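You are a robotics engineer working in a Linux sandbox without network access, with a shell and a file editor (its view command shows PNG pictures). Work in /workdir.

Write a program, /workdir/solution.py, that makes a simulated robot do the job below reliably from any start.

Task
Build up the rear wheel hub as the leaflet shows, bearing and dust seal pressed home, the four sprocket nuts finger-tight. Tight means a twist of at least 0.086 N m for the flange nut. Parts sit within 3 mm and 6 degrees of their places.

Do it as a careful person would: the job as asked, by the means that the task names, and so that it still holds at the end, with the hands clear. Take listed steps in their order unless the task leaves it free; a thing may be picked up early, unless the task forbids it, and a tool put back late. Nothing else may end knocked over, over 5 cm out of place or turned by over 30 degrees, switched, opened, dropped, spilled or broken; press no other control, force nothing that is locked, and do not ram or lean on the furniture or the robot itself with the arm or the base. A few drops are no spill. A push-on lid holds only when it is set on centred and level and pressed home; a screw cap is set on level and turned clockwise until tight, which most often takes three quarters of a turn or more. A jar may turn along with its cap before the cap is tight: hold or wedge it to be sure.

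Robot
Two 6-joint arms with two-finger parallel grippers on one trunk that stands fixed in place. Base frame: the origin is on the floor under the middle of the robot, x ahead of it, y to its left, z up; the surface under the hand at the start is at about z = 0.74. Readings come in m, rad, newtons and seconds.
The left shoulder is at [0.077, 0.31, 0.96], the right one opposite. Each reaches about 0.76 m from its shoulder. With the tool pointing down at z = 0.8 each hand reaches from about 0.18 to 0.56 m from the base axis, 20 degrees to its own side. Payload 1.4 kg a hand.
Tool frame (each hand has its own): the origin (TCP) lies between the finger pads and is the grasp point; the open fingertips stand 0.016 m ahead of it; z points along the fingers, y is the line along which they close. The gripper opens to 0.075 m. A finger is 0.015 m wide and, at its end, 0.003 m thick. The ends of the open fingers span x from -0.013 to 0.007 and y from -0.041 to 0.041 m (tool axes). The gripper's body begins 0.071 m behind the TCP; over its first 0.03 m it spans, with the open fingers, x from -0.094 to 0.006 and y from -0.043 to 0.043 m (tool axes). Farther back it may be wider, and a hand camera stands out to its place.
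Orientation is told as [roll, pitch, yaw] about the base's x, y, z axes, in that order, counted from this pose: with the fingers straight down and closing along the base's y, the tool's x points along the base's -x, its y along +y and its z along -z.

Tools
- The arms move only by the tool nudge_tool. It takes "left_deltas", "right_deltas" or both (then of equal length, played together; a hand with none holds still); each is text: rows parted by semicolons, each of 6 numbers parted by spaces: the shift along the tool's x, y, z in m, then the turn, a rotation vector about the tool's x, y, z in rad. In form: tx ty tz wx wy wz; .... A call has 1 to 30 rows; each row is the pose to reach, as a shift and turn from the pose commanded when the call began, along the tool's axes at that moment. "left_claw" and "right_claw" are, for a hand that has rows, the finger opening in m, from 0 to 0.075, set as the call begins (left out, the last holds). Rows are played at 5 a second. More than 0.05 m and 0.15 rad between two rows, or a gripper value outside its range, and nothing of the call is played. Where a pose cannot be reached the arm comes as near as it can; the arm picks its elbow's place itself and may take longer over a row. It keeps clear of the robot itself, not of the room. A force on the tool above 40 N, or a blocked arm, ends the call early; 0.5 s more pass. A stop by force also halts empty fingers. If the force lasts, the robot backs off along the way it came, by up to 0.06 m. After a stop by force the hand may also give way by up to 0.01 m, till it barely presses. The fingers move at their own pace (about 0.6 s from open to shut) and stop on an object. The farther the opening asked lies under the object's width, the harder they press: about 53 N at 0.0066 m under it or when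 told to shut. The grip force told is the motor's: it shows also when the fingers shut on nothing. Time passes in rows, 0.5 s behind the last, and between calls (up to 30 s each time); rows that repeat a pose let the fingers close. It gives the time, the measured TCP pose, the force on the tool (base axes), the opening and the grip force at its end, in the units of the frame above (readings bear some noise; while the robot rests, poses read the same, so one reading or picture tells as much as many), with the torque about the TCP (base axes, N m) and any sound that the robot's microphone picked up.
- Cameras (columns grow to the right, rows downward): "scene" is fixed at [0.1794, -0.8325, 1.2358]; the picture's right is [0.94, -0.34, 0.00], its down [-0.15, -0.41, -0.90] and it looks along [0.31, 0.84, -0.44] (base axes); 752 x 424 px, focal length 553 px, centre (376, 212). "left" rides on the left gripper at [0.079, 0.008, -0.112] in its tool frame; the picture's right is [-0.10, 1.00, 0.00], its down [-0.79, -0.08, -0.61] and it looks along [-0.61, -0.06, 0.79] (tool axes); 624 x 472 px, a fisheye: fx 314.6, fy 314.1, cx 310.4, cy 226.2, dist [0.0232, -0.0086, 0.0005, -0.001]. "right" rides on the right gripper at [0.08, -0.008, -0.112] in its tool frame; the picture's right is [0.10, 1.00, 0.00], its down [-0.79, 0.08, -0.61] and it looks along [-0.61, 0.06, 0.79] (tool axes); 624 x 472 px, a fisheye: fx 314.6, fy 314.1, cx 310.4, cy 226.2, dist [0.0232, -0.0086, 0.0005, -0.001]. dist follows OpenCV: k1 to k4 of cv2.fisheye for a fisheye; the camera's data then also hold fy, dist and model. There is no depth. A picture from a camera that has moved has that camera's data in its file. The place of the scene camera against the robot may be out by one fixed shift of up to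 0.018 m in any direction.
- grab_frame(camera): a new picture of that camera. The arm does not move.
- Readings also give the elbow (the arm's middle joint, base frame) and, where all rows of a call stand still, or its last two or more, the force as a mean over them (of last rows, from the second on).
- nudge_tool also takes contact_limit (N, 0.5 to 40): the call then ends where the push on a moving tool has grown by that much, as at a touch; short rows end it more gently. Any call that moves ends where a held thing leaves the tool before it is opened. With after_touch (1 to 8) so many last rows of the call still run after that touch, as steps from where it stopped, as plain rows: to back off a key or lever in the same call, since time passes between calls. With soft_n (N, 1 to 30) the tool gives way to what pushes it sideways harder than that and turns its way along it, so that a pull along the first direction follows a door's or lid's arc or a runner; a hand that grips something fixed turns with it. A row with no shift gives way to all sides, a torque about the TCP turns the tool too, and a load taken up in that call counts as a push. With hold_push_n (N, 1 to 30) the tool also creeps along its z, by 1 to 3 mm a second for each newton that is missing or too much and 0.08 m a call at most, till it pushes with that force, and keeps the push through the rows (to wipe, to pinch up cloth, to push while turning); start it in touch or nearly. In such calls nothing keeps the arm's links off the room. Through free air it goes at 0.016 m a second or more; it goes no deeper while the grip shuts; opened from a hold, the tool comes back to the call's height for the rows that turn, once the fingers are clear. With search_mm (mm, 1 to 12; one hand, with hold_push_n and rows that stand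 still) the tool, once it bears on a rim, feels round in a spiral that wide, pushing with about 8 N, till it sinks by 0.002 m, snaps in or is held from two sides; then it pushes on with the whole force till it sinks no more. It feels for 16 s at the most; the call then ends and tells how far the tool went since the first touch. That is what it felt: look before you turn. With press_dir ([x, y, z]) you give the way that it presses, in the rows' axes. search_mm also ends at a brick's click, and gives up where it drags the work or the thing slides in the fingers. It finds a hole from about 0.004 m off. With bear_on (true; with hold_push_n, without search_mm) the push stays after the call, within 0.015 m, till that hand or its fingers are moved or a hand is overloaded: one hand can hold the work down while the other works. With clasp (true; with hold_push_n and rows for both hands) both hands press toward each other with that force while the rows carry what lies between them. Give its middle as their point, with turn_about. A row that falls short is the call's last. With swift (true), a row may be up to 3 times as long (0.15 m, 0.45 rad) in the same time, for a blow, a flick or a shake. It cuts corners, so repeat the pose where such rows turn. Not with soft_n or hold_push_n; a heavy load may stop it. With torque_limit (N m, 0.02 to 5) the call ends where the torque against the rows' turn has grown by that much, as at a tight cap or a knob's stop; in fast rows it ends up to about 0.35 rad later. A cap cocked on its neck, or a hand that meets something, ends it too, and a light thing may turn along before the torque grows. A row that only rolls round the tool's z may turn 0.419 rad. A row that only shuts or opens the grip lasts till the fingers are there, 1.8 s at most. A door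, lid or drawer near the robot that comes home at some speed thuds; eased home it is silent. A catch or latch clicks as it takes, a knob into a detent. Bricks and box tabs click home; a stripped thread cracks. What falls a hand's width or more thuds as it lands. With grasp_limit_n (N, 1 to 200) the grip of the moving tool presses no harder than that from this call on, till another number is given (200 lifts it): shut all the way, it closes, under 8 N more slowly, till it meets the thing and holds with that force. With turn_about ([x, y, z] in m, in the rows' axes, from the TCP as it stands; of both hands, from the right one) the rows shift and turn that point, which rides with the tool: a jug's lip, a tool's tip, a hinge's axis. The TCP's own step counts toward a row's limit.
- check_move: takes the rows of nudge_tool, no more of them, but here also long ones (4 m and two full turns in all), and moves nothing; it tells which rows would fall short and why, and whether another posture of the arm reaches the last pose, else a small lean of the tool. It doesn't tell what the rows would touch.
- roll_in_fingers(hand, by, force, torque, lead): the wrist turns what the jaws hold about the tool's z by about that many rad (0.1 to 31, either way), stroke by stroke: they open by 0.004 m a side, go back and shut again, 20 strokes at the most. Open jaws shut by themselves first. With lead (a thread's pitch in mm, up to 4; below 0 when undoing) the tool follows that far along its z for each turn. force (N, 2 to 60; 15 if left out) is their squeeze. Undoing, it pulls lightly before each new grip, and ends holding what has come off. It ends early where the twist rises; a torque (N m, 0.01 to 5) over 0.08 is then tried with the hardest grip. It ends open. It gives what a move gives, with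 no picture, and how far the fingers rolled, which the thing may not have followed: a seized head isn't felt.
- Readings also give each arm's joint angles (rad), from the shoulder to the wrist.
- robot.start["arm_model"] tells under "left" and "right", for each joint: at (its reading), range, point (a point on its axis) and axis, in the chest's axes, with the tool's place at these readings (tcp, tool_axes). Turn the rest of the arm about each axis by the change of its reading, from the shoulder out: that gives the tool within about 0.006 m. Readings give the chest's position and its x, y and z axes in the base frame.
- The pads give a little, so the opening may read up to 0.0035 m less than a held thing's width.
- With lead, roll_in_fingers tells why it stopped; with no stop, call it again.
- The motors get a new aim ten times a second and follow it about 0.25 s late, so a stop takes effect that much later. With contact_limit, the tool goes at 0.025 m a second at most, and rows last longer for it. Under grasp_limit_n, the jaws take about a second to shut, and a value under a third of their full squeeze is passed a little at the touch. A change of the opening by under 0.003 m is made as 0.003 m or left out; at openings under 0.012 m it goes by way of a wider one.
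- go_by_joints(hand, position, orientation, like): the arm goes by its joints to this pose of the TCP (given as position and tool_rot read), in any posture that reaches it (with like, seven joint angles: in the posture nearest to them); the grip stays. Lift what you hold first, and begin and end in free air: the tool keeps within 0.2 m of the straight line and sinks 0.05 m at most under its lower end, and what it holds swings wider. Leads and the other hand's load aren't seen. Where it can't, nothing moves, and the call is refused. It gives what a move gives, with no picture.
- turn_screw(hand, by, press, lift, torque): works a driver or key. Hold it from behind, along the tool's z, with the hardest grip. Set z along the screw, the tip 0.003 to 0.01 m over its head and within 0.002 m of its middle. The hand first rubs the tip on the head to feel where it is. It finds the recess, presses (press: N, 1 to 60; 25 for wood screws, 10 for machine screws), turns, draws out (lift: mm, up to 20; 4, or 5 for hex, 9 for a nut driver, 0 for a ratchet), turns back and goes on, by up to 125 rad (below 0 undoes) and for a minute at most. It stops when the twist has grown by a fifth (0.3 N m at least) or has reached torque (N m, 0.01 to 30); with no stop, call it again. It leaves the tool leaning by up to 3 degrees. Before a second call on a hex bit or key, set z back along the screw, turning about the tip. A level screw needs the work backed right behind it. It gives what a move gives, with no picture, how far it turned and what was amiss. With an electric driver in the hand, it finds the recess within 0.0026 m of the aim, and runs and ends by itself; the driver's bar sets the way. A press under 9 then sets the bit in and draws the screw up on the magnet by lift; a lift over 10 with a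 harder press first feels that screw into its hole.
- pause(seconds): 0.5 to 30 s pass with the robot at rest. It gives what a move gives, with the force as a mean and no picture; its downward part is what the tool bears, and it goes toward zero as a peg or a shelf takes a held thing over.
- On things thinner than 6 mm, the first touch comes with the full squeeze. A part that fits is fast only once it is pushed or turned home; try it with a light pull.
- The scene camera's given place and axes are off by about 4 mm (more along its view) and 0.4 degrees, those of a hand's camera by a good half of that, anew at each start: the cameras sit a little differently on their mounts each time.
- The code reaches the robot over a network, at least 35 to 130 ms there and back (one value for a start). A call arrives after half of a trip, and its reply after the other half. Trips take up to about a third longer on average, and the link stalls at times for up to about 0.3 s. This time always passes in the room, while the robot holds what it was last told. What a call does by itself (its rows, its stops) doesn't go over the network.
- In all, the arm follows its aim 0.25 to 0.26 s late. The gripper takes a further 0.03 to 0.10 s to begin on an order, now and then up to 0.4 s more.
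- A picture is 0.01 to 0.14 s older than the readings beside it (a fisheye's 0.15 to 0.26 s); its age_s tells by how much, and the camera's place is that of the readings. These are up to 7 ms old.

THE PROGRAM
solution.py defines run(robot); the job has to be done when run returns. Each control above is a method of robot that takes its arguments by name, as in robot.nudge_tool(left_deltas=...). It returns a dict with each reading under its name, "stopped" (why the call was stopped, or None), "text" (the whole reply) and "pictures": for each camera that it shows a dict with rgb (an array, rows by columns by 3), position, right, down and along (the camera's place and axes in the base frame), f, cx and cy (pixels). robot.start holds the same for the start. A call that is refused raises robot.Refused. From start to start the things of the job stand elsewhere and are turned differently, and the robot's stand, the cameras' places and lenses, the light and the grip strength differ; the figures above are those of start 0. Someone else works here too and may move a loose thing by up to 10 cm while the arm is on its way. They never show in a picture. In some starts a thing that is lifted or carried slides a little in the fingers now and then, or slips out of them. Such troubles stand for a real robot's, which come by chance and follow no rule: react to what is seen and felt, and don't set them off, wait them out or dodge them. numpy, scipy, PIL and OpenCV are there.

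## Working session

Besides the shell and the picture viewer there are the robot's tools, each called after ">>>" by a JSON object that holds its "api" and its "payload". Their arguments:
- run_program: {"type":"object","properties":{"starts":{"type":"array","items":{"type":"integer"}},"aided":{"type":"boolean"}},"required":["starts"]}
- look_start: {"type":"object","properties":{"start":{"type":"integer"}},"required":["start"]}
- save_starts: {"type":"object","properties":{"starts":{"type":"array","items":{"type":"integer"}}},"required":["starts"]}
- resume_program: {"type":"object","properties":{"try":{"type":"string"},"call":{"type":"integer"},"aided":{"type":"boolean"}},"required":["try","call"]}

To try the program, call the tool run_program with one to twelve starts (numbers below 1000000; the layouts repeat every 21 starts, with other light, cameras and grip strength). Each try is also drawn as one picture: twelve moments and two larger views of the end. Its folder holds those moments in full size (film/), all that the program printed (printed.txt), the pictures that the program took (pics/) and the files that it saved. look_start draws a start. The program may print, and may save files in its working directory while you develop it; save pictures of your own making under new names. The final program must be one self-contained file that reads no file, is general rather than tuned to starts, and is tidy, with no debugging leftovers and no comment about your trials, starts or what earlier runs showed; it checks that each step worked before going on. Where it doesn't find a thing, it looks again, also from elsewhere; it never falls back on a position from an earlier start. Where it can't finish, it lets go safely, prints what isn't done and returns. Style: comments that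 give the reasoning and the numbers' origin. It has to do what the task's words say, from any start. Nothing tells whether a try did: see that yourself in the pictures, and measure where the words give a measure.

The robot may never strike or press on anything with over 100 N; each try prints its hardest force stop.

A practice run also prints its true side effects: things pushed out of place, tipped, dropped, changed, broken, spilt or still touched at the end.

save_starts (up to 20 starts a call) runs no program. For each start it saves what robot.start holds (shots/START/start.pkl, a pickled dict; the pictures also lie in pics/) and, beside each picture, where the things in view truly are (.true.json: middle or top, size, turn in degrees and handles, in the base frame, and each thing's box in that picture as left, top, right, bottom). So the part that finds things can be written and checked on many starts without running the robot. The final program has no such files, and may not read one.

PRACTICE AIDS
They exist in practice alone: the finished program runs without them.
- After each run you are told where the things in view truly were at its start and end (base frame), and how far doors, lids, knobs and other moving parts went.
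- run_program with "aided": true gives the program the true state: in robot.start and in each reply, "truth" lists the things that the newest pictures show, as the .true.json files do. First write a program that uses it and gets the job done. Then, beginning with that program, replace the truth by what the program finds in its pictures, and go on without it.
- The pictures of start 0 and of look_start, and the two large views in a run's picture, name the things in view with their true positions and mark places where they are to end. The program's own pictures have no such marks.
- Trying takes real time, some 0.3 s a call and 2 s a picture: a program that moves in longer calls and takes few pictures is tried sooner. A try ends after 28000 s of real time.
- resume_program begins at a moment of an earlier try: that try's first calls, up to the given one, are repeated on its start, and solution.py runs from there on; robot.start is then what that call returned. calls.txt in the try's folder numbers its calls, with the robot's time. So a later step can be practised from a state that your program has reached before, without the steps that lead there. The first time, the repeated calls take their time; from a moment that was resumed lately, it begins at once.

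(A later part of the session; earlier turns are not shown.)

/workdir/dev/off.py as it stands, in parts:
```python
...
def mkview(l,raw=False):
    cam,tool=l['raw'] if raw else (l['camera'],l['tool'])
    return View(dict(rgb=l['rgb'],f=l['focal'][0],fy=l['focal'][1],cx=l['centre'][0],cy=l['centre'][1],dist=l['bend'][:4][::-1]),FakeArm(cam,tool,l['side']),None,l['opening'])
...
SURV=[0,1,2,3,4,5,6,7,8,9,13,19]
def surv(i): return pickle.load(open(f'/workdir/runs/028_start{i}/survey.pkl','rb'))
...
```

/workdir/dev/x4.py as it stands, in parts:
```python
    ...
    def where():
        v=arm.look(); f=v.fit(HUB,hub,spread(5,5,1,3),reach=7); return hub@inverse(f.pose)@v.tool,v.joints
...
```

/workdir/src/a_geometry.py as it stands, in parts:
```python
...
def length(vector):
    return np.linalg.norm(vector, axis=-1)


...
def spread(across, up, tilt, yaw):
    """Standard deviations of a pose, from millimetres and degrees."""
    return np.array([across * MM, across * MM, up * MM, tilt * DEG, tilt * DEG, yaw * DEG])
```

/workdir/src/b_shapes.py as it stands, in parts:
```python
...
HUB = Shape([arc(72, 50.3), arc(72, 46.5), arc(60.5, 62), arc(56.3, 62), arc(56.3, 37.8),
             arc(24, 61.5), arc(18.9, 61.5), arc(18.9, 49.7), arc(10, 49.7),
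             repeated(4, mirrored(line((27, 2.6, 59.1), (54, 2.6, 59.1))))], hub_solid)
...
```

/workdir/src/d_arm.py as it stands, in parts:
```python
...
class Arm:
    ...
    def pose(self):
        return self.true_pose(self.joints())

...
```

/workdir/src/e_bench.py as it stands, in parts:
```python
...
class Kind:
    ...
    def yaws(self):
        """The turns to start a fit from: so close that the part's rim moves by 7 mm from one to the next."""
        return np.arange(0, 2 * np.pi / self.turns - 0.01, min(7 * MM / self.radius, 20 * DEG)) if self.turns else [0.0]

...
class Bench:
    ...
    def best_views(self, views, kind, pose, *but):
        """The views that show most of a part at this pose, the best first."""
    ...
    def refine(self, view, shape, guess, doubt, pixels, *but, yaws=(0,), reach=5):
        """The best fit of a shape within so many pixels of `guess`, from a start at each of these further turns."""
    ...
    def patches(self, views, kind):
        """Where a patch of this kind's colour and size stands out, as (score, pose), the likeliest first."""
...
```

```bash
cd /workdir; cat src/f_*.py
```

```text
# ---------------------------------------------------------------- a hand at work

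GAP = 14 * MM                    # how much wider than a part the fingers stand when they go down over it
SHUT = 13 * MM                   # an opening at which the fingers hide little and don't yet count as a grip
# Points on the fingers (which move out by half the opening), and on rail, wrist and camera, in the tool's frame.
FINGER_POINTS = np.array([(x, side * thick, 16 - rise) for side in (-1, 1) for rise, thick in ((0, 3), (6, 4), (13, 5.5), (25, 7.5), (45, 15.5))
                          for x in np.linspace(6, -6.5 - 0.88 * rise, 3 + (rise > 20))]) * MM
BODY_POINTS = np.array([*itertools.product((6, -25, -60, -94), (-48, -16, 16, 48), (-36,)), *itertools.product((-94,), (-45, 45), (-100,)),
                        (-80, 0, -170), (-80, 0, -240), *itertools.product((75, 97), (-16, 16), (-110, -132))]) * MM


class Setback(Exception):
    """A step didn't go as planned. It can be tried again."""


class Hand(Arm):
    def __init__(self, robot, side, readings, bench):
        super().__init__(robot, side, readings)
        self.bench = bench
        self.part, self.grip, self.width = None, None, 0.0     # what it holds, its pose in the tool's frame, the opening
        self.trim = np.zeros(6)                                # what the joints' friction leaves an arrival short by

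    # -- what can be reached, and how easily

    def outline(self, opening):
        """Points on the hand, and on what it holds, in the tool's frame; also for a list of openings."""
        points = np.vstack([FINGER_POINTS, BODY_POINTS] + ([apply(self.grip, self.part.kind.hull)] if self.part else []))
        outward = np.zeros_like(points)
        outward[:len(FINGER_POINTS), 1] = np.sign(FINGER_POINTS[:, 1]) / 2
        return points + np.multiply.outer(opening, outward)

    def clearance(self, poses, opening, *but):
        camera = apply(poses, BODY_POINTS)[..., 2].min(axis=-1) - TABLE
        return np.minimum(self.bench.clearance(apply(poses, self.outline(opening)), *but), camera)

    def effort(self, poses, opening, lift, *but):
        """A cost for each of the tool's poses, in radians of lean; infinite if it, or `lift` above it, can't be had."""
        slack = np.minimum(self.slack(poses), self.slack(shift(z=lift) @ poses))
        room = np.zeros(slack.shape)
        room[slack > 0] = self.clearance(poses[slack > 0], np.broadcast_to(opening, slack.shape)[slack > 0], *but)
        cost = abs(self.solve(poses)[..., 4:]) @ (0.15, 0.05) + 1.5 * np.maximum(0.15 - slack, 0) + 40 * np.maximum(12 * MM - room, 0)
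        return np.where(room > 2 * MM, cost, np.inf)

    def within_reach(self, pose):
        """The pose, drawn back toward the shoulder as far as need be."""
        out = (pose[:3, 3] - SHOULDERS[self.side]) * [1, 1, 0]
        poses = np.array([shift(*-out / length(out) * back) @ pose for back in np.arange(0, 0.1, 2 * MM)])
        return poses[np.minimum(self.slack(poses), 0).argmax()]

    def vantages(self, point, distances, swings, rolls=(0,)):
        """The free poses from which the camera sees a point above the fingers, the least contorted first."""
        ahead, poses, costs = heading(point - SHOULDERS[self.side]), [], []
        for distance, swing, roll, lean in itertools.product(distances, swings, rolls, np.arange(-0.1, 0.9, 0.1)):
            axes = tool_pose((0, 0, 0), ahead + swing, lean) @ turn(z=roll)
            poses.append(shift(*point - apply(axes, self.given_mount[:3, 3] + distance * np.array([-0.35, 0, 0.94]))) @ axes)
            costs.append(abs(lean) + 0.4 * abs(swing))
        poses = np.array(poses)[np.argsort(costs)]
        high = poses[:, 2, 3] > self.bench.skyline() + 0.05
        return poses[high & (self.slack(poses) > 0.05) & (self.clearance(poses, 0.075) > 0.03)]

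    # -- moving

    def give(self, joints, force, point=(0, 0, 0)):
        """How far past their place the soft joints have to be aimed to exert this force at a point of the tool."""
        lever = forward(joints)[:3, :3] @ point
        return jacobian(joints).T @ np.r_[force, np.cross(lever, force)] / STIFFNESS

    def aim_for(self, pose):
        joints = self.solve(pose)
        return joints + self.trim + (self.give(joints, self.part.kind.weight * UP, self.grip[:3, 3]) if self.part else 0)

    def move(self, path, claw=None, **options):
        stop = self.play(path, claw, **options)
        if self.part and abs(self.opening() - self.width) > 5 * MM:
            raise Setback(f"the {self.part.kind.name} slipped out of the fingers")
        if stop:
            raise Setback(stop)

    def through(self, aims, pace):
        path = []
        for aim in aims:
            path += self.rows_to(aim, pace, path[-1] if path else None)
        return path

    def climb(self, pose, height):
        """Poses that lead straight up from this one until hand and load are above `height`."""
        rise = height - apply(pose, self.outline(self.opening()))[:, 2].min()
        return [pose] + [self.within_reach(shift(z=z) @ pose) for z in np.linspace(0, rise, int(np.ceil(max(rise, 0) / 0.02)) + 1)[1:]]

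    def rise(self, height=None):
        poses = self.climb(self.pose(), height or self.bench.skyline() + 0.02)[1:]
        if poses:
            self.move(self.through(map(self.aim_for, poses), 0.02))
        if self.adrift:
            self.anchor()

    def travel(self, pose, claw=None, rest=1):
        """Goes up, across and down to a pose, high enough to clear everything on the way."""
        opening = max(self.opening(), claw or 0)
        for height in self.bench.skyline() + np.array([0.02, 0.04, 0.07, 0.11]):
            down = self.climb(pose, height)[::-1]
            across = self.rows_to(self.solve(down[0]), 0.015, self.solve(self.climb(self.pose(), height)[-1]))
            if self.clearance(self.true_pose(np.array(across)), opening).min() > 0.012:
                break
        else:
            raise Setback("no clear way for the hand")
        self.rise(height)
        path = self.through(map(self.aim_for, down[:1] + down), 0.025 if self.part else 0.035)
        self.move(path + path[-1:] * rest, claw)

    def arrive(self, pose):
        """Comes to a pose with every joint turning its usual way, so that friction stops it equally short each time."""
        joints, aim = self.solve(pose), self.aim_for(pose)
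        axes, drop = turn(z=joints[0])[:3, :3], 12 * MM
        run = joints - self.solve(moved(pose, np.r_[axes @ (-drop * abs(pose[:2, 2] @ axes[:2, 0]), 0, drop), axes @ (2 * DEG, 0, 0)]))
        run[5] = run[5] if abs(run[5]) > 0.015 else 0.02
        self.move(self.rows_to(aim - run, 0.02) + [aim - run * left for left in (1, 0.65, 0.35, 0.15, 0, 0)])
        self.trim = np.clip(self.trim + 0.8 * (joints - self.joints()), -0.04, 0.04)

    def creep(self, *poses, pace=3 * MM):
        """Moves slowly through these poses, and keeps whatever push the arm has."""
        lead = self.aim - self.joints()
        path = self.through([self.solve(pose) + lead for pose in poses], pace)
        self.move(path + path[-1:])

    def bear(self, newtons):
        """Pushes down with this force, beside the weight of what is held."""
        joints = self.joints()
        path = self.rows_to(joints + self.give(joints, -newtons * UP), 0.015)
        return self.play(path + path[-1:] * 2)

    def look_at(self, point, distances=(0.26, 0.3, 0.35, 0.42)):
        for distance in distances:
            poses = self.vantages(np.array(point), [distance], (0, -0.4, 0.4, -0.8, 0.8))
            if len(poses):
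                self.travel(poses[0], None if self.part else SHUT, rest=4)
                return self.look()
        raise Setback("no pose to look from")

    def park(self):
        pose = tool_pose((0.25, 0.42 * np.sign(SHOULDERS[self.side][1]), 0.97), 0)
        if length(self.pose()[:3, 3] - pose[:3, 3]) > 0.05:
            self.travel(pose)

    # -- taking and letting go

    def sight(self, part, pixels):
        view = self.look()
        if self.bench.resight(view, part, pixels) < DOUBTFUL:
            self.bench.lose(part)
            raise Setback(f"the {part.kind.name} isn't where it was")
        return view

    def take(self, part, grasp, width):
        """Grips a part, with the tool at `grasp` in its frame. Each look, from nearer, corrects the next move."""
        def above(lift):
            return shift(z=lift) @ part.pose @ grasp

        name, claw = part.kind.name, min(width + GAP, 0.075)
        depth = part.shape.height - apply(grasp, (0, 0, TIPS))[2]
        hover = self.within_reach(above(max(depth + 0.03, 0.05)))
        self.travel(hover, claw, rest=0)
        self.arrive(hover)
        self.bench.review(self.sight(part, 20), part)
        if part.level == TABLE and np.isinf(self.effort(above(0)[None], claw, 0.02, part)[0]):
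            raise Setback(f"the {name} has to be taken another way")
        self.arrive(self.within_reach(above(depth + 9 * MM)))
        self.sight(part, 8)
        for tolerance in np.array([1.2, 1.5, 2, 3]) * MM:
            self.arrive(above(0))
            miss = offset(self.sight(part, 4).tool, above(0))
            if length(miss[:2]) < 1.3 * tolerance and abs(miss[2]) < tolerance:
                break
        else:
            raise Setback(f"the fingers don't get round the {name}")
        stop = self.play([self.aim] * 7, 0, grasp_limit_n=part.kind.squeeze)
        # The pads give by up to 3.5 mm, and rubber by more.
        if stop or not -6.5 * MM < self.opening() - width < 3 * MM:
            raise Setback(f"the grip on the {name} is {self.opening() / MM:.1f} mm wide")
        view = self.look()
        fit = view.fit(part.shape, part.pose, spread(2, 0.7, 0.5 + 20 * part.kind.radius, 5), self.bench.around(part.pose, part), reach=5)
        self.bench.parts.remove(part)
        self.part, self.grip, self.width = part, inverse(view.tool) @ fit.pose, self.opening()

    def let_go(self, pose):
        """Opens the fingers a little; the part is then taken to be at `pose`."""
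        part, self.part = self.part, None
        part.pose = pose
        self.bench.parts.append(part)
        self.move([self.aim] * 4, max(self.width + 0.01, 0.015), grasp_limit_n=200)
        return part

    def carry_over(self, goal):
        """Carries the held part to above a goal, and looks."""
        pose = self.climb(goal @ inverse(self.grip), self.bench.skyline() + 0.012)[-1]
        self.travel(pose, rest=0)
        self.arrive(pose)
        return self.look()

    def see_held(self, view, *near):
        """Takes the part's pose in the fingers from a view: it may have slid."""
        kind, guess = self.part.kind, view.tool @ self.grip
        fit = view.fit(kind.shape, guess, spread(1.5, 1.2, 0.7 + 30 * kind.radius, 3), near, reach=5)
        if fit.match < SURE:
            wider = view.fit(kind.shape, view.slide(kind.shape, guess, 14, near), spread(4, 4, 6, 6), near, reach=7)
            fit = wider if wider.match > fit.match + 0.08 else fit
        self.grip = inverse(view.tool) @ fit.pose
        return fit

    def set_down(self, goal):
        """Stands the held part on the bench."""
        self.see_held(self.carry_over(goal))
        self.arrive(shift(z=6 * MM) @ goal @ inverse(self.grip))
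        self.creep(shift(z=-2 * MM) @ goal @ inverse(self.grip))
        self.bear(0.5)
        self.let_go(levelled(self.pose() @ self.grip, TABLE)).level = TABLE
        self.rise()
```

```bash
cd /workdir; sed -n 1,260p src/g_*.py
```

```text
# ---------------------------------------------------------------- the job

Plan = collections.namedtuple("Plan", "cost hand part grasp width goal")
# Heights of a part's foot over that of its base (the hub, later the carrier), in mm: at home, where it is lined up,
# where it is let down to, and below which it has gone in. `lean` is the most at which the fingers may bring it.
Seat = collections.namedtuple("Seat", "home hover low inside lean")
SEATS = {TUBES: Seat(15, 53, 41, 46.5, 0.36), BEARINGS: Seat(50, 65.5, 54, 59.5, 0.36), DAMPERS: Seat(38, 66, 46, 55, 0.3),
         CARRIERS: Seat(45.5, 66, 45, 50, 0.3), SPROCKETS: Seat(24.3, 46, 35, 40, 0.65), NUTS: Seat(30.3, 45, 35, 39.3, 0.01),
         SEALS: Seat(29, 42, 32, 36, 0.22), COLLARS: Seat(29, 42, 28, 33, 0.36)}
POCKETS = [turn(z=yaw + np.pi / 4) @ shift(POCKET * MM) for yaw in QUARTERS]
CROSSWISE = [shift(*np.array(STUDS[index]) * MM) for index in (0, 2, 1, 3)]
SURVEY = [(0.4, 0.45), (0.64, 0.45), (0.68, 0.16), (0.54, 0.02), (0.4, 0.13)]     # places to look at, on each hand's side
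NUT_RANGE = 0.42                 # within this of a shoulder, upright fingers reach all studs of the hub
EASY_RANGE = 0.53                # within this they reach its pockets with little lean
PITCH, STROKE = 1.25 * MM, 120 * DEG


class Job:
    def __init__(self, robot):
        self.bench, readings = Bench(), dict(robot.start)
        self.refusal = robot.Refused
        self.hands = [Hand(robot, side, readings, self.bench) for side in SHOULDERS]
        self.base = None             # the part that the next ones are lined up with
        self.site = None             # where the hub is to be built up
        self.rack = None             # where the sprocket's rack is

    def use(self, hand):
        """Gets the other hand out of the way."""
        for other in self.hands:
            if other is not hand:
                other.park()
        return hand

    @staticmethod
    def range(hand, places):
        return length(places[..., :2] - SHOULDERS[hand.side][:2])

    def nearest_hand(self, place):
        return min(self.hands, key=lambda hand: self.range(hand, place))

    # -- getting to know the arms and the bench

    def get_bearings(self):
        self.bench.parts, calibration, views = [], Calibration(self.hands), []
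        for hand in self.hands:
            views += [self.use(hand).look_at((x, y * np.sign(SHOULDERS[hand.side][1]), TABLE), (0.33, 0.38, 0.44)) for x, y in SURVEY]
        for view in views[::2]:
            calibration.add_fingers(view)
        hub = self.spot_hub(views, calibration)
        for hand in self.hands[::-1]:
            views += self.circle_hub(self.use(hand), hub, calibration)
        self.map_bench(views, hub)
        # Parts to both sides of the hub extend the calibration over the bench.
        for part in self.bench.all(CARRIERS) + self.bench.all(DAMPERS):
            for view in self.bench.best_views(views, part.kind, part.pose, part)[:8]:
                fit = self.bench.refine(view, part.shape, part.pose, spread(10, 10, 5, 8), 8, part)
                if fit.match > SURE:
                    calibration.add(view, fit, part)
        misses = calibration.solve()
        LOG("cal", np.percentile(misses, (50, 75, 90, 100)), len(misses))
        if np.median(misses) > 20:
            raise Setback("the pictures don't agree on where the arms are")
        self.map_bench(views, hub)

    def spot_hub(self, views, calibration):
        """Finds the hub while the cameras' places are still degrees off."""
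        found = []
        for view in sorted(views, key=lambda view: abs(view.eye[1]))[:6]:
            for _, guess in itertools.islice(self.bench.patches([view], HUBS), 2):
                if self.bench.best_views([view], HUBS, guess):
                    found.append((self.bench.refine(view, HUB, guess, spread(20, 20, 4, 8), 25, yaws=HUBS.yaws()[::3], reach=9), view))
            if found and max(fit.match for fit, _ in found) > SURE:
                fit, view = max(found, key=lambda pair: pair[0].match)
                self.base = Part(HUBS, fit.pose)
                self.bench.parts.append(self.base)
                calibration.add(view, fit, self.base)
                calibration.solve()
                return self.base
        raise Setback("the hub isn't to be seen")

    def circle_hub(self, hand, hub, calibration):
        """Looks at the hub from postures that differ as much as they can, and calibrates the arm on it."""
        poses = hand.vantages(hub.pose[:3, 3] + 0.05 * UP, (0.2, 0.25, 0.3), (-1.1, -0.55, 0, 0.55, 1.1), (-0.8, 0, 0.8))
        poses = poses[(poses[:, 2, 3] > TABLE + 0.135) & (poses[:, 2, 2] < -np.cos(0.65))]
        joints, order, views = hand.solve(poses) * [2, 2, 2, 1.5, 1.5, 0.7], [0], []
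        while len(order) < min(8, len(poses)):
            order.append(length(joints[:, None] - joints[order]).min(axis=1).argmax())
        for pose in poses[sorted(order, key=lambda index: joints[index, 5]) if len(poses) else []]:
            hand.travel(pose, 0.05, rest=4)
            view = hand.look()
            fit = self.bench.refine(view, HUB, hub.pose, spread(20, 20, 4, 5), 20 if len(views) > 2 else 60, hub, reach=9)
            fit = view.fit(HUB, fit.pose, spread(20, 20, 4, 5))
            LOG("circle", hand.side, fit.match, offset(hub.pose, fit.pose))
            if fit.match > 0.5:
                calibration.add(view, fit, hub)
                calibration.add_fingers(view)
                calibration.solve()
                views.append(view)
        if len(views) < 5:
            raise Setback("too few views of the hub")
        return views

    def map_bench(self, views, hub):
        for view in views:
            view.locate()
        self.bench.parts = [hub]
        self.bench.chart(views)
        self.bench.search(views)
        self.rack = next((part.pose[:2, 3] for part in self.bench.all(SPROCKETS)), None)

    def find(self, kind, count):
        """Looks until so many parts of a kind are known: where one was last or may be, then all over the bench."""
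        views, seen = [], []
        anywhere = [np.array([x, y]) for x in (0.4, 0.55, 0.7) for y in np.arange(-0.6, 0.55, 0.18)]
        while len(self.bench.all(kind)) < count:
            hints = [place for _, which, place in sorted(self.bench.hints, key=lambda hint: -hint[0]) if which is kind]
            others = sorted(anywhere, key=lambda place: length(place - seen[0]) if seen else -self.bench.gaps(place))
            places = [place for place in hints + others if all(length(place - done) > 0.04 for done in seen)]
            if not places:
                raise Setback(f"no {kind.name} is to be found")
            seen.append(places[0])
            try:
                views.append(self.use(self.nearest_hand(places[0])).look_at((*places[0], TABLE)))
            except Setback as setback:
                print(setback)
                continue
            self.bench.review(views[-1])
            self.bench.search(views[-3:])
            LOG("find", kind.name, places[0], [kind.name for kind in self.bench.missing()])
        if kind is HUBS:
            self.base = self.bench.all(HUBS)[0]

    # -- making room

    def way_gaps(self, places, start, end):
        """How far places lie from the strip that the hub sweeps between two points."""
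        run = end - start
        along = np.clip(dot(places - start, run) / (dot(run, run) + 1e-9), 0, 1)
        return length(places - start - along[..., None] * run) - HUBS.radius

    def in_the_way(self, sites):
        """For each loose part: whether it keeps the hub from being drawn to each of these sites."""
        start, blocking = self.base.pose[:2, 3], {}
        for part in self.bench.parts:
            if part is not self.base:
                blocking[part] = np.any([(self.way_gaps(disc[:2], start, sites) < disc[2] + 0.012) | (length(sites - disc[:2]) < HUBS.radius + disc[2] + 0.02)
                                         for disc in part.discs()], axis=0)
        return blocking

    def choose_site(self):
        """A place where one hand reaches all studs upright and the other as much as can be, with few parts in the way."""
        main = self.nearest_hand(np.mean([part.pose[:2, 3] for part in self.bench.parts if part.kind in (HUBS, NUTS, CARRIERS, SPROCKETS)], axis=0))
        other = self.hands[1 - self.hands.index(main)]
        sites, margins = GRID[::2, ::2][self.bench.margin[::2, ::2] > 0.06], self.bench.margin[::2, ::2][self.bench.margin[::2, ::2] > 0.06]
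        costs = (200 * np.maximum(self.range(main, sites) - NUT_RANGE + 0.005, 0) + 25 * np.maximum(self.range(other, sites) - 0.46, 0)
                 + 60 * np.maximum(0.08 - margins, 0) + 2 * length(sites - self.base.pose[:2, 3]))
        costs += sum(blocks * (1 + part.kind.weight / 3) for part, blocks in self.in_the_way(sites).items())
        self.site = sites[costs.argmin()]
        LOG("site", self.site, costs.min(), self.base.pose[:2, 3])

    def fitters(self, kind):
        """The hands that can bring a part of this kind to its place."""
        reach = NUT_RANGE + 0.02 if kind is NUTS else EASY_RANGE
        return [hand for hand in self.hands if self.range(hand, self.site) < reach] or [self.nearest_hand(self.site)]

    def spots(self, part):
        """Free places where a part would be handy, as (cost, place)."""
        places, radius = GRID[::4, ::4], part.kind.radius
        room = np.minimum(self.bench.gaps(places, part), self.way_gaps(places, self.base.pose[:2, 3], self.site) - 0.015) - radius
        if self.rack is not None:
            room = np.minimum(room, length(places - self.rack) - radius - 0.11)
        edge = self.bench.margin[::4, ::4] - radius
        far = np.min([self.range(hand, places) for hand in self.fitters(part.kind)], axis=0)
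        costs = 6 * np.maximum(far - 0.44, 0) + 15 * np.maximum(0.05 - room, 0) + 10 * np.maximum(0.03 - edge, 0) + 0.5 * length(places - part.pose[:2, 3])
        costs[(room < 0.02) | (edge < 0.012) | (length(places - part.pose[:2, 3]) < 0.04)] = np.inf
        while np.isfinite(costs.min()):
            cell = np.unravel_index(costs.argmin(), costs.shape)
            yield costs[cell], places[cell]
            costs[length(places - places[cell]) < 0.035] = np.inf

    def plan(self, hands, part, goals, lean, lift, rough=False):
        """The easiest grasp with which a part can be both taken and brought to one of the goals (cost, pose)."""
        grasps, widths, leans = part.kind.grasps(rough)
        extra, goals = map(np.array, zip(*goals))
        best = Plan(np.inf, *[None] * 5)
        # A part that has to be taken off the hub again can't keep the fingers clear of the hub.
        but = [part] + [other for other in self.bench.parts if other.fitted and part.level > TABLE]
        for hand in hands:
            costs = np.where(leans <= lean, leans + hand.effort(part.pose @ grasps, widths + GAP, 0.03, *but), np.inf)
            # The few best of each lean will do.
            picks = [index for value in set(leans) for index in np.argsort(np.where(leans == value, costs, np.inf))[:200 // len(goals) + 2]
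                     if leans[index] == value and np.isfinite(costs[index])]
            if picks:
                totals = costs[picks, None] + extra + hand.effort(goals @ grasps[picks, None], widths[picks, None] + 0.01, lift, *but)
                pick, goal = np.unravel_index(totals.argmin(), totals.shape)
                if totals.min() < best.cost:
                    best = Plan(totals.min(), hand, part, grasps[picks[pick]], widths[picks[pick]], goals[goal])
        return best

    def set_aside(self, part, depth=2):
        """Moves a part to a free and handy place; where the fingers can't get at it, its nearest neighbour."""
        goals = [(cost, upright((*place, TABLE)) @ spin) for cost, place in itertools.islice(self.spots(part), 24) for spin in ALL_TURNS[::2]]
        plan = self.plan(self.hands, part, goals, 1.0, 0.03, rough=True) if goals else None
        if plan and plan.hand:
            LOG("ferry", plan)
            self.use(plan.hand).take(part, plan.grasp, plan.width)
            return plan.hand.set_down(plan.goal)
        neighbours = [other for other in self.bench.parts if other is not part and other is not self.base and not other.fitted]
        if not depth or not neighbours:
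            raise Setback(f"no way to take the {part.kind.name}")
        return self.set_aside(min(neighbours, key=lambda other: length(other.pose[:2, 3] - part.pose[:2, 3]) - other.kind.radius), depth - 1)

    def draw_hub_near(self):
        """The hub stands beyond the reach of upright fingers, so it is slid to the front of the bench."""
        self.find(HUBS, 1)
        self.choose_site()
        for _ in range(14):
            hub = self.base
            blocking = [part for part, blocks in self.in_the_way(self.site).items() if blocks]
            if length(hub.pose[:2, 3] - self.site) < 0.008:
                hub.fitted = True
                return
            if blocking:
                self.set_aside(min(blocking, key=lambda part: part.kind.weight + part.pose[0, 3]))
                continue
            goals = [(0.3 * abs(yaw), upright((*self.site, TABLE), yaw_of(hub.pose) + yaw)) for yaw in (0, -0.3, 0.3, -0.6, 0.6)]
            plan = self.plan(self.hands, hub, goals, 1.0, 0.03)
            if not plan.hand:
                raise Setback("no way to take hold of the hub")
            LOG("drag", plan)
            hand = self.use(plan.hand)
            hand.take(hub, plan.grasp, plan.width)
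            start = hand.pose() @ hand.grip
            run = offset(start, plan.goal) * [1, 1, 0, 0, 0, 1]
            hand.creep(*[moved(start, run * share) @ inverse(hand.grip) for share in np.linspace(0, 1, 12)[1:]], pace=8 * MM)
            hand.creep(moved(start, run) @ inverse(hand.grip))
            hand.bear(0)
            hand.let_go(levelled(hand.pose() @ hand.grip, TABLE))
            hand.rise()
            hand.sight(hub, 15)
        raise Setback("the hub doesn't get to its place")

    # -- fitting parts

    def see_base(self, view, pixels, *near):
        """Takes the base's pose from a view, and that of the parts on it along with it."""
        base, others = self.base, self.bench.around(self.base.pose, self.base) + list(near)
        if base.shape is CROWN:
            others = [other for other in others if other[0] is not SPROCKET]
        guess = levelled(base.pose, base.level)
        fit = view.fit(base.shape, view.slide(base.shape, guess, pixels, others), spread(3, 2, 0.6, 3), others, reach=5)
        if fit.match < DOUBTFUL:
            fits = [view.fit(base.shape, view.slide(base.shape, guess @ turn(z=yaw), 130, others), spread(6, 6, 2, 6), others, reach=9)
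                    for yaw in np.arange(-40, 45, 10) * DEG]
            fit = max(fits, key=lambda fit: fit.match)
            if fit.match < DOUBTFUL + 0.1:
                raise Setback("the hub isn't where it was")
        change = fit.pose @ inverse(base.pose)
```

```bash
cd /workdir; sed -n 261,500p src/g_*.py; cat dev/mk.sh dev/ed.py dev/off.py dev/t4.py
```

```text
        for part in self.bench.parts:
            if part.fitted:
                part.pose = change @ part.pose
        return fit

    def fetch(self, kind, places):
        """Takes a part that can go to one of these places on the base. Returns the hand, and the place as the part will have it."""
        seat = SEATS[kind]
        for _ in range(5):
            self.find(kind, sum(part.fitted for part in self.bench.all(kind)) + 1)
            loose = [part for part in self.bench.all(kind) if not part.fitted]
            spins = ALL_TURNS if kind is NUTS else kind.likenesses()
            goals = [(0, self.base.pose @ place @ shift(z=seat.hover * MM) @ spin) for place in places for spin in spins]
            plan = min((self.plan(self.fitters(kind), part, goals, seat.lean, 0.015) for part in loose), key=lambda plan: plan.cost)
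            if plan.cost < 1.0:
                LOG("fetch", plan)
                self.use(plan.hand).take(plan.part, plan.grasp, plan.width)
                return plan.hand, inverse(self.base.pose) @ plan.goal @ shift(z=-seat.hover * MM)
            self.set_aside(min(loose, key=lambda part: self.range(self.nearest_hand(part.pose[:2, 3]), part.pose[:2, 3])))
        raise Setback(f"no way to bring the {kind.name}")

    def gauge(self, hand, place, pixels=5, view=None):
        """From one view: the held part's pose relative to its place."""
        view = view or hand.look()
        held = hand.see_held(view, *self.bench.around(self.base.pose))
        base = self.see_base(view, pixels, (hand.part.shape, held.pose))
        relative = inverse(self.base.pose @ place) @ held.pose
        LOG("gauge", relative, held, base, view, hand)
        return relative

    def insert(self, hand, place):
        """Lines the held part up over its place and lets it down until it has gone in."""
        kind, seat = hand.part.kind, SEATS[hand.part.kind]
        keyed = kind.turns and kind is not NUTS

        def goal():
            return self.base.pose @ place @ shift(z=seat.hover * MM)

        self.gauge(hand, place, 25, hand.carry_over(goal()))
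        for _ in range(4):
            for tolerance in np.array([0.6, 0.7, 0.8, 1.0, 1.2, 1.6]) * MM:
                hand.arrive(goal() @ inverse(hand.grip))
                miss = self.gauge(hand, place)
                if length(miss[:2, 3]) + keyed * abs(yaw_of(miss)) * 0.02 < tolerance and abs(miss[2, 3] - seat.hover * MM) < 3 * MM:
                    break
            hand.creep(shift(z=seat.low * MM - miss[2, 3]) @ hand.pose())
            hand.bear(2)
            for radius in (1.2 * MM, 2.2 * MM, None):
                if self.gauge(hand, place)[2, 3] < seat.inside * MM:
                    return
                if radius:
                    here = hand.pose()
                    hand.creep(*[shift(radius * np.cos(a), radius * np.sin(a), -MM) @ here for a in np.arange(9) * np.pi / 4], shift(z=-2 * MM) @ here)
                    hand.bear(2)
        raise Setback(f"the {kind.name} doesn't go in")

    def height_of(self, hand, part, place):
        """Looks at a part that is in its place, and returns how far above home it sits (None, if it isn't there)."""
        view, home = hand.look(), SEATS[part.kind].home * MM
        self.see_base(view, 15)
        others = self.bench.around(part.pose, part)
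        fits = [view.fit(part.shape, self.base.pose @ place @ shift(z=home + lift * MM) @ turn(z=yaw), spread(0.4, 2, 1.5, 1 + 9 * (part.kind is NUTS)), others, reach=4)
                for lift in (0, 2.5, 5, 8) for yaw in (NUTS.yaws() if part.kind is NUTS else [0])]
        fit = max(fits, key=lambda fit: fit.match)
        height = (inverse(self.base.pose) @ fit.pose)[2, 3] - home
        LOG("height", part, height, fit, view, [round(fit.match, 2) for fit in fits])
        if fit.match < DOUBTFUL:
            return None
        part.pose = fit.pose
        return height

    def press(self, hand, point, forces, opening, yaw=None):
        """Presses on a point with the fingertips, harder and harder until something snaps home."""
        yaws = ALL_TURNS if yaw is None else [turn(z=yaw), turn(z=yaw + np.pi)]
        poses = np.array([shift(*point) @ spin @ tool_pose((0, 0, 0), 0, lean) @ shift(z=-TIPS) for lean in np.arange(0, 0.4, 0.04) for spin in yaws])
        costs = hand.effort(shift(z=0.02) @ poses, opening, 0.01) + 3 * np.arccos(-poses[:, 2, 2])
        pose = poses[costs.argmin()]
        hand.travel(shift(z=0.015) @ pose, opening, rest=0)
        for _ in range(2):
            hand.arrive(shift(z=5 * MM) @ pose)
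        hand.creep(shift(z=-2 * MM) @ pose)
        for force in forces:
            stop = hand.bear(force)
            LOG("press", force, hand.snapped, offset(pose, hand.pose()))
            if stop or hand.snapped:
                break
        hand.bear(0)
        hand.rise()

    def seat(self, kind, places):
        """Puts a part of this kind into one of these places, and sees that it is home."""
        hand, place = self.fetch(kind, places)
        hand.snapped = False
        self.insert(hand, place)
        part = hand.let_go(self.base.pose @ place @ shift(z=SEATS[kind].home * MM))
        part.fitted = True
        hand.rise()
        for attempt in range(3):
            height = self.height_of(hand, part, place)
            if height is None:
                break
            if height < 1.5 * MM and (hand.snapped or kind not in (BEARINGS, SEALS) or attempt == 2):
                return part
            top = apply(part.pose, (0, 0, part.shape.height))
            if kind in (BEARINGS, SEALS):
                self.press(hand, top, (4, 10, 16, 22, 28, 34, 38), 27 * MM)
            else:
                self.press(hand, top, (3, 6), 0.8 * kind.radius, yaw_of(part.pose))
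        self.bench.lose(part)
        raise Setback(f"the {kind.name} doesn't sit right")

    def fit_damper(self):
        filled = [part.pose[:2, 3] for part in self.bench.all(DAMPERS) if part.fitted]
        self.seat(DAMPERS, [place for place in POCKETS if all(length((self.base.pose @ place)[:2, 3] - at) > 0.02 for at in filled)])

    def fit_carrier(self):
        self.base = self.seat(CARRIERS, [np.eye(4)])
        self.base.level = TABLE + SEATS[CARRIERS].home * MM

    def fit_sprocket(self):
        self.seat(SPROCKETS, [np.eye(4)])
        self.base.shape = CROWN

    def fit_nut(self):
        """Sets a nut on the next stud and runs it down, a third of a turn a stroke."""
        stud = CROSSWISE[sum(part.fitted for part in self.bench.all(NUTS))]
        hand, _ = self.fetch(NUTS, [stud])
        # The stroke is centred on the middle of the wrist's roll.
        ahead = heading((self.base.pose @ stud)[:2, 3] - SHOULDERS[hand.side][:2])
        facing = heading(-inverse(hand.grip)[:3, 0])
        place = stud @ turn(z=ahead + STROKE / 2 - facing - yaw_of(self.base.pose))
        self.insert(hand, place)
        foot = (inverse(self.base.pose) @ hand.pose() @ hand.grip)[2, 3]
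        grasp, centred = inverse(hand.grip), tool_pose((0, 0, 5.5 * MM), facing) @ shift(z=-TIPS)
        nut, hand.part = hand.part, None
        nut.pose, nut.fitted = self.base.pose @ place @ shift(z=foot), True
        self.bench.parts.append(nut)
        home = SEATS[NUTS].home * MM
        for count in range(32):
            def swept(angle):
                return self.base.pose @ place @ shift(z=max(foot - PITCH * angle / (2 * np.pi), home)) @ turn(z=-angle) @ grasp

            tight = self.twist(hand, swept, 3 if count else 0)
            grasp = centred
            if tight:
                hand.move([hand.aim] * 4, 0.022)
                hand.rise()
                height = self.height_of(hand, nut, stud)
                if height is not None and height < 1.5 * MM:
                    return
                break
            foot -= PITCH * STROKE / (2 * np.pi)
            hand.move([hand.aim] * 2 + [hand.solve(swept(angle)) for angle in np.r_[np.linspace(STROKE, 0, 16)[1:], 0]], 0.022)
            if count % 3 == 0:
                height = self.height_of(hand, nut, stud)
                foot = foot if height is None else home + height
            LOG("stroke", count, foot - home, offset(swept(0), hand.pose()))
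        self.bench.lose(nut)
        raise Setback("the nut doesn't run down")

    @staticmethod
    def twist(hand, swept, wait):
        """One stroke with the fingers shut. Returns whether the nut has become tight."""
        angles = np.r_[np.linspace(0, STROKE, 16)[1:], STROKE]
        path = [hand.aim] * wait + [hand.solve(swept(angle)) for angle in angles]
        while hand.play(path, 0, torque_limit=0.15):
            # The roll joint gives 0.1 rad per N m and has 0.1 N m of friction: a lag of 0.033 rad is a twist of over 0.2 N m.
            here = hand.pose()
            for angle in np.arange(1, 13) * 0.025:
                hand.move([hand.solve(here @ turn(z=angle))] * 2)
                LOG("lag", angle, (hand.aim - hand.joints())[5], hand.readings[hand.side + "_wrist_torque"][2])
                if (hand.aim - hand.joints())[5] > 0.033:
                    return True
            turned = offset(hand.pose(), swept(0))[5]
            path = hand.through([hand.solve(swept(angle)) for angle in angles if angle > min(turned, STROKE - 0.01)], 0.02)
        return False

    # -- carrying on after setbacks

    def recover(self):
        """Frees the hands: a part that is still held is stood on the bench."""
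        for hand in self.hands:
            part = hand.part
            if part and (abs(hand.opening() - hand.width) > 5 * MM or part.kind is HUBS):
                self.bench.lose(hand.let_go(hand.pose() @ hand.grip))
            elif part:
                hand.rise()
                goals = np.array([upright((*place, TABLE)) @ spin for _, place in itertools.islice(self.spots(part), 30) for spin in ALL_TURNS])
                hand.set_down(goals[(hand.effort(goals @ inverse(hand.grip), hand.width + 0.01, 0.03) + np.arange(len(goals)) / 500).argmin()])
            elif hand.readings[hand.side + "_grip_force"] > 3:
                hand.play([hand.aim] * 4, hand.opening() + GAP, grasp_limit_n=200)
            hand.rise()

    def persevere(self, step):
        """Does a step, with fresh tries after setbacks. Returns whether it got done."""
        for _ in range(7):
            try:
                self.recover()
                step()
                return True
            except (Setback, self.refusal) as setback:
                print("Setback:", setback)
        return False

    def withdraw(self):
        for hand in self.hands:
            hand.park()

    def steps(self):
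        """The leaflet's steps, in its order."""
        centre = [np.eye(4)]
        return ([("finding the parts", self.get_bearings), ("drawing the hub near", self.draw_hub_near),
                 ("distance tube", lambda: self.seat(TUBES, centre)), ("bearing", lambda: self.seat(BEARINGS, centre))]
                + [(f"damper {number}", self.fit_damper) for number in (1, 2, 3, 4)]
                + [("carrier", self.fit_carrier), ("sprocket", self.fit_sprocket)]
                + [(f"nut {number}", self.fit_nut) for number in (1, 2, 3, 4)]
                + [("dust seal", lambda: self.seat(SEALS, centre)), ("collar", lambda: self.seat(COLLARS, centre))])


def run(robot):
    job = Job(robot)
    left = job.steps()
    while left and job.persevere(left[0][1]):
        print("Done:", left.pop(0)[0])
    job.persevere(job.withdraw)
    print("Not done: " + ", ".join(name for name, _ in left) if left else "The hub is built up.")
#!/bin/bash
cd /workdir; cat src/[a-d]_*.py dev/xlib.py "$@" > solution.py; python -m py_compile solution.py
def sub(f,a,b):
    import glob
    f=glob.glob('/workdir/src/'+f+'_*.py')[0] if len(f)==1 else f
    s=open(f).read(); assert s.count(a)==1,(f,a[:70],s.count(a)); open(f,'w').write(s.replace(a,b))
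def between(f,a,b,new):
    import glob
    f=glob.glob('/workdir/src/'+f+'_*.py')[0] if len(f)==1 else f
    s=open(f).read(); assert s.count(a)==1,(f,a[:70],s.count(a)); i=s.index(a); j=s.index(b,i+1) if b else len(s); open(f,'w').write(s[:i]+new+s[j:])
import sys,glob,pickle,time; sys.path.insert(0,'/workdir/dev')
exec(''.join(open(f).read() for f in sorted(glob.glob('/workdir/src/[a-z]_*.py'))))
np.set_printoptions(precision=4,suppress=True,linewidth=200)
class FakeArm:
    def __init__(s,cam,tool,side): s.cam,s.tool,s.side=cam,tool,side
    def true_pose(s,q): return s.tool
    def mount(s): return inverse(s.tool)@s.cam
def mkview(l,raw=False):
    cam,tool=l['raw'] if raw else (l['camera'],l['tool'])
    return View(dict(rgb=l['rgb'],f=l['focal'][0],fy=l['focal'][1],cx=l['centre'][0],cy=l['centre'][1],dist=l['bend'][:4][::-1]),FakeArm(cam,tool,l['side']),None,l['opening'])
def sheet(ims,cols,name='/workdir/v/m.png',size=None):
    if size: ims=[cv2.resize(i,(size,size*i.shape[0]//i.shape[1]),interpolation=cv2.INTER_AREA) for i in ims]
    while len(ims)%cols: ims.append(ims[0]*0)
    cv2.imwrite(name,np.vstack([np.hstack(ims[i:i+cols]) for i in range(0,len(ims),cols)]))
SURV=[0,1,2,3,4,5,6,7,8,9,13,19]
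def surv(i): return pickle.load(open(f'/workdir/runs/028_start{i}/survey.pkl','rb'))
def truth_pose(t):
    T=upright((*t['centre'][:2],t['foot_top_z'][0]),t['yaw']*DEG)
    return T@shift(-.0375) if 'damper' in t['name'] else T
_x=open('/workdir/dev/xlib.py').read(); exec(_x[_x.index('def draw('):_x.index('def look_pose')])
from off import *
import off
off.LOG=lambda *a:None
for i in SURV:
    S=surv(i); V=[mkview(l,True) for l in S['views']]; B=Bench(); t0=time.time(); out=[]
    for view in sorted(V, key=lambda view: abs(view.eye[1]))[:6]:
        o=[]
        for sc, guess in itertools.islice(B.patches([view], HUBS), 2):
            if B.best_views([view], HUBS, guess):
                f=B.refine(view, HUB, guess, spread(20, 20, 4, 8), 25, yaws=HUBS.yaws()[::3], reach=9)
                o.append('%.2f/%.2f/%d'%(sc,f.match,length(f.pose[:2,3]-S['hub'][:2,3])*1e3))
        out.append(','.join(o))
    print(i,'%.1f'%(time.time()-t0),' | '.join(out).replace('0.','.'))
```

View /workdir/start0/pics/000_scene.png

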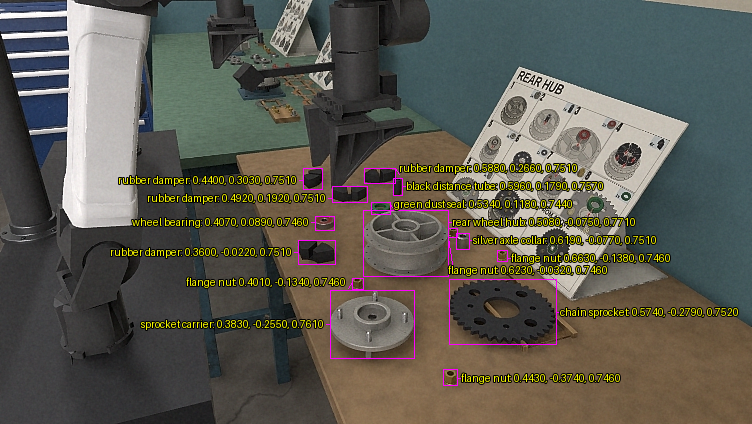

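```bash
cd /workdir; cat dev/xlib.py; cat dev/t_det.py; cat dev/cal.py | grep -n "def alltruth" -A14; cat shots/0/*.true.json 2>/dev/null | head -30; ls shots/0 shots/0/pics
```

```text
# ---- development helpers
import pickle, time, os
np.set_printoptions(precision=4,suppress=True,linewidth=200)
class Spy:
    """wraps the robot: counts calls, keeps the truth"""
    def __init__(s,robot,n=0): s.robot=robot; s.start=robot.start; s.n=n; s.truth=list(robot.start.get('truth') or []); s.Refused=robot.Refused; s.calls=[]; s.seen=[]
    def __getattr__(s,k):
        def f(**a):
            r=getattr(s.robot,k)(**a); s.n+=1; s.last=r
            if k=='grab_frame': s.seen=r.get('truth') or []
            return r
        return f
def truth_pose(t):
    T=upright((*t['centre'][:2],t['foot_top_z'][0]),t['yaw']*DEG)
    return T@shift(-.0375) if 'damper' in t['name'] else T
def extra(r): return ' | '.join(l for l in r['text'].split('\n') if not l.startswith(('time','left_','right_','chest')) and 'joints allow' not in l and l)
def note(arm,tag='',target=None):
    r=arm.readings; h=arm.side; P=arm.pose()
    print(tag,'#%d'%arm.robot.n,'t%.0f'%r['time'],'p',((P[:3,3]-[0,0,TABLE])*1e3).round(1),'' if target is None else 'err %s'%(offset(target,P)*([1e3]*3+[57.3]*3)).round(1),'F',r[h+'_force'],'w',r[h+'_grip_width'],r[h+'_grip_force'],extra(r))
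def draw(view,items,name,zoom=None,half=None):
    pts=[]
    for shape,pose,*o in items:
        e=view.seen_edges(shape,pose,o[0] if o else ())
        if len(e)==0: continue
        _,px,n,_=view.trace(e,pose); m,c=view.nearest_edges(px,n,2); pts.append(np.c_[px,(abs(m)<.6)&(c>.5)])
    pts=np.vstack(pts) if pts else np.array([[312,230,0.]])
    c=(pts[:,:2].max(0)+pts[:,:2].min(0))/2; hw=half or max(35,np.ptp(pts[:,:2],axis=0).max()/2+10); sc=280/hw
    M=np.array([[sc,0,280-c[0]*sc],[0,sc,280-c[1]*sc]]); im=cv2.warpAffine(view.rgb[...,::-1].copy(),M,(560,560),flags=cv2.INTER_CUBIC)
    for u in pts: cv2.circle(im,tuple(int(v) for v in (u[:2]@M[:,:2].T+M[:,2])*16),18,(0,255,0) if u[2] else (0,0,255),-1,cv2.LINE_AA,4)
    if name: cv2.imwrite(name,im)
    return im
def look_pose(arm,point,distance,yaw,lean,roll=0,ray=(-.35,0,.94)):
    T=tool_pose((0,0,0),yaw,lean)@turn(z=roll)
    return shift(*(point-T[:3,:3]@(arm.given_mount[:3,3]+np.array(ray)*distance)))@T
def calibrate(R,arms,hub,car):
    cal=Calibration(arms); rng=np.random.default_rng(1)
    for arm in arms: arm.go(tool_pose((.25,.42*np.sign(SHOULDERS[arm.side][1]),.98),0))
    for arm in arms:
        n=0
        for k in range(3000):
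            az=heading(hub[:3,3]-SHOULDERS[arm.side])
            P=look_pose(arm,hub[:3,3]+np.r_[rng.uniform(-.07,.07,2),.05],rng.uniform(.19,.3),az+rng.uniform(-1.3,1.3),rng.uniform(-.15,.55),rng.uniform(-1,1)*(k%2))
            if arm.slack(P)<.1 or P[2,3]<.88 or P[0,3]>hub[0,3]: continue
            arm.go(P,rest=4); v=arm.look(); ff=cal.add_fingers(v) if n<3 else None
            g=cal.landmark('hub') if 'hub' in cal.landmarks else hub
            f=v.fit(HUB,v.slide(HUB,g,60 if n<3 else 20),spread(20,20,4,5),reach=9); f=v.fit(HUB,f.pose,spread(20,20,4,5))
            if f.match>.45: cal.add(v,f,'hub'); m=cal.solve()
            print(arm.side,n,'match %.2f ext %d'%(f.match,f.extent),'innov',(offset(g,f.pose)*([1e3]*3+[57.3]*3)).round(1),ff and round(ff.match,2)); n+=1
            if n>=10: break
        arm.go(tool_pose((.25,.42*np.sign(SHOULDERS[arm.side][1]),.98),0))
        print(np.degrees(arm.errors[:9]).round(1),(arm.errors[9:12]*1e3).round(1),(arm.errors[14:17]*1e3).round(1),'chi',(m**2).sum(1).round(0))
    return cal
def checkpoint(name,R,arms,**state):
    pickle.dump(dict(n=R.n,arms=[(a.side,a.errors,a.given_mount,a.aim) for a in arms],**state),open(name+'.pkl','wb')); print('CHECKPOINT',name,R.n)
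def restore(robot,path):
    S=pickle.load(open(path,'rb')); R=Spy(robot,S['n']); readings=dict(S['readings']); arms=[]
    for side,errors,mount,aim in S['arms']:
        a=Arm.__new__(Arm); a.robot,a.side,a.readings,a.errors,a.given_mount,a.aim=R,side,readings,errors,mount,aim; arms.append(a)
    return R,arms,S
from off import *
import off
off.LOG=LOG=[]
NAMES=dict(hub='hub',carrier='carrier',sprocket='chain',damper='damper',bearing='bearing',seal='seal',tube='tube',collar='collar',nut='nut')
def alltruth(S):
    out=[]
    for l in S['views']:
        for t in l['truth']:
            if not any(u['name']==t['name'] and length(np.subtract(u['centre'],t['centre']))<.005 for u in out): out.append(t)
    return out
ims=[]
for i in (map(int,sys.argv[1:]) if sys.argv[1:] else SURV):
    S=surv(i); V=[mkview(l) for l in S['views']]; B=Bench(); t0=time.time(); LOG.clear()
    B.parts.append(Part(HUBS,S['hub'])); B.chart(V)
    for k in KINDS[1:]: B.search(V,k,TABLE+k.rest,spread(5,3,3 if k.rest else .5,10))
    t1=time.time(); T=alltruth(S); hub=[t for t in T if 'hub' in t['name']][0]; D=S['hub'][:2,3]-hub['centre'][:2]; out=[]
    for p in B.parts[1:]:
        L=[t for t in T if NAMES[p.kind.name] in t['name']]; t=min(L,key=lambda t:length(t['centre'][:2]+D-p.pose[:2,3]))
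        e=length(t['centre'][:2]+D-p.pose[:2,3]); a=wrapped(yaw_of(p.pose)-t['yaw']*DEG,2*np.pi/p.kind.turns)/DEG if p.kind.turns else 0
        out.append('%s %.0f'%(p.kind.name[:3],e*1e3)+('/%.0f'%a if abs(a)>3 else ''))
    print(i,'%.1fs'%(t1-t0),'MISSING',[k.name for k in B.missing()],' '.join(o for o in out if '/' in o or int(o.split()[1])>9 or o[:3] in('tub','col')))
    print('    ',' '.join('%s %.2f%s'%(l[0][:3],l[2],[float(x) for x in l[3]]) for l in LOG if max(l[3],default=0)<.72 or l[2]<.35).replace('0.','.'))
    im=np.dstack([np.clip(B.margin*2500,0,200)+40*(B.margin>0),np.clip(B.margin*2500,0,200),np.clip((B.backdrop-.7)*900,0,255)]).astype(np.uint8).copy()
    for p in B.parts:
        for x,y,r,_ in p.discs(): cv2.circle(im,(int((y+.7)/CELL),int((x-.2)/CELL)),int(r/CELL),(0,0,0),1)
    im=im[::-1,::-1].copy(); cv2.putText(im,str(i),(5,20),0,.7,(0,255,255),2); ims.append(im)
sheet(ims,3,size=500)
103:def alltruth(i):
104-    out=[]
105-    for f in glob.glob(f'/workdir/shots/{i}/pics/*.true.json'):
106-        for t in json.load(open(f))['things']:
107-            if not any(t['name']==o['name'] and t['centre']==o['centre'] for o in out): out.append(t)
108-    return out
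109-def loadpic(f):
110-    p={k:(np.array(v) if isinstance(v,list) else v) for k,v in json.load(open(f[:-4]+'.json')).items()}; p['rgb']=cv2.imread(f)[...,::-1].copy(); return p
111-def logfrompics(run,i):
112-    s=pickle.load(open(f'/workdir/shots/{i}/start.pkl','rb')); log=[]; T=alltruth(i)
113-    for f in sorted(glob.glob(f'/workdir/runs/{run}_start{i}/pics/*.png')):
114-        h=f[:-4].split('_')[-1]
115-        if h=='scene' or '/000_' in f: continue
116-        p=loadpic(f); p0=s['pictures'][h]; Rt=rot(s[h+'_tool_rot']); Rm=Rt.T@camR(p0); tm=Rt.T@(p0['position']-s[h+'_position'])
117-        R=camR(p)@Rm.T; t=p['position']-R@tm; q=ik(h,t,R)
shots/0:
pics
start.pkl

shots/0/pics:
000_left.json
000_left.png
000_left.true.json
000_right.json
000_right.png
000_right.true.json
000_scene.json
000_scene.png
000_scene.true.json
```

```bash
cd /workdir; cat > dev/t4.py <<'E'
from off import *
import off
off.LOG=lambda *a:None
for i in SURV:
    S=surv(i); V=[mkview(l,True) for l in S['views']]; B=Bench(); t0=time.time(); out=[]
    B.margin=np.where((abs(GRID[...,1])<.33)&(GRID[...,0]>.3)&(GRID[...,0]<.78),1.,-1)
    for view in sorted(V, key=lambda view: abs(view.eye[1]))[:6]:
        o=[]
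        for sc, guess in itertools.islice(B.patches([view], HUBS), 4):
            if B.best_views([view], HUBS, guess):
                f=B.refine(view, HUB, guess, spread(20, 20, 4, 8), 25, yaws=HUBS.yaws()[::3], reach=9)
                o.append('%.2f'%(f.match)+('*' if length(f.pose[:2,3]-S['hub'][:2,3])<.05 else ''))
        out.append(','.join(o))
    print(i,'%.1f'%(time.time()-t0),' | '.join(out).replace('0.','.'))
E
cd dev; python t4.py
```

```text
0 7.1 .79*,.28,.29 | .34 | .82*,.31,.45*,.34 | .79*,.29,.32,.25 | .80*,.38 | 
1 5.3  | .69* | .86*,.26,.36,.33* | .78*,.33,.33,.33* |  | .75*
2 9.6 .29,.27,.22,.35* | .19,.28,.24,.23 | .80*,.28,.31,.37 | .74*,.35,.37,.28 |  | .40,.23,.22
3 8.5 .26,.19,.19 | .22,.21,.21,.21 | .84*,.31,.35 | .87* | .25,.20 | .22,.37,.19
4 10.3 .23,.16,.20,.19 | .30,.71*,.21,.28 | .72*,.54*,.28,.27 | .67*,.33,.36,.27 | .77*,.36 | .19,.21
5 8.8 .39,.26,.28 | .18,.13,.36*,.15 | .84*,.35,.43* | .80*,.27,.35,.32 | .20,.19 | .30,.37
6 8.6 .19,.17,.19,.20 | .31,.32,.27,.27 | .80*,.31,.37,.27 | .26,.75*,.29,.62* |  | .38
7 6.8 .32,.80* | .79*,.31 | .81*,.32,.31 | .77*,.36,.31 | .79*,.34 | .79*,.23
8 7.2 .35,.83* | .80*,.30,.35 | .28,.26,.29*,.35 | .30,.77* | .34 | .81*,.38*,.30
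9 6.6 .68*,.32 | .46 | .81*,.38*,.33 | .74*,.26,.31,.31 | .72* | .48,.47
13 10.1 .17,.25,.17,.25 | .20,.18,.20,.19 | .77*,.34 | .78*,.26,.30 | .18,.22,.17,.21 | .16,.15
19 6.3 .36,.81* | .37,.80* | .33,.45* | .32,.39*,.35,.31 | .76* | .33,.54*
```

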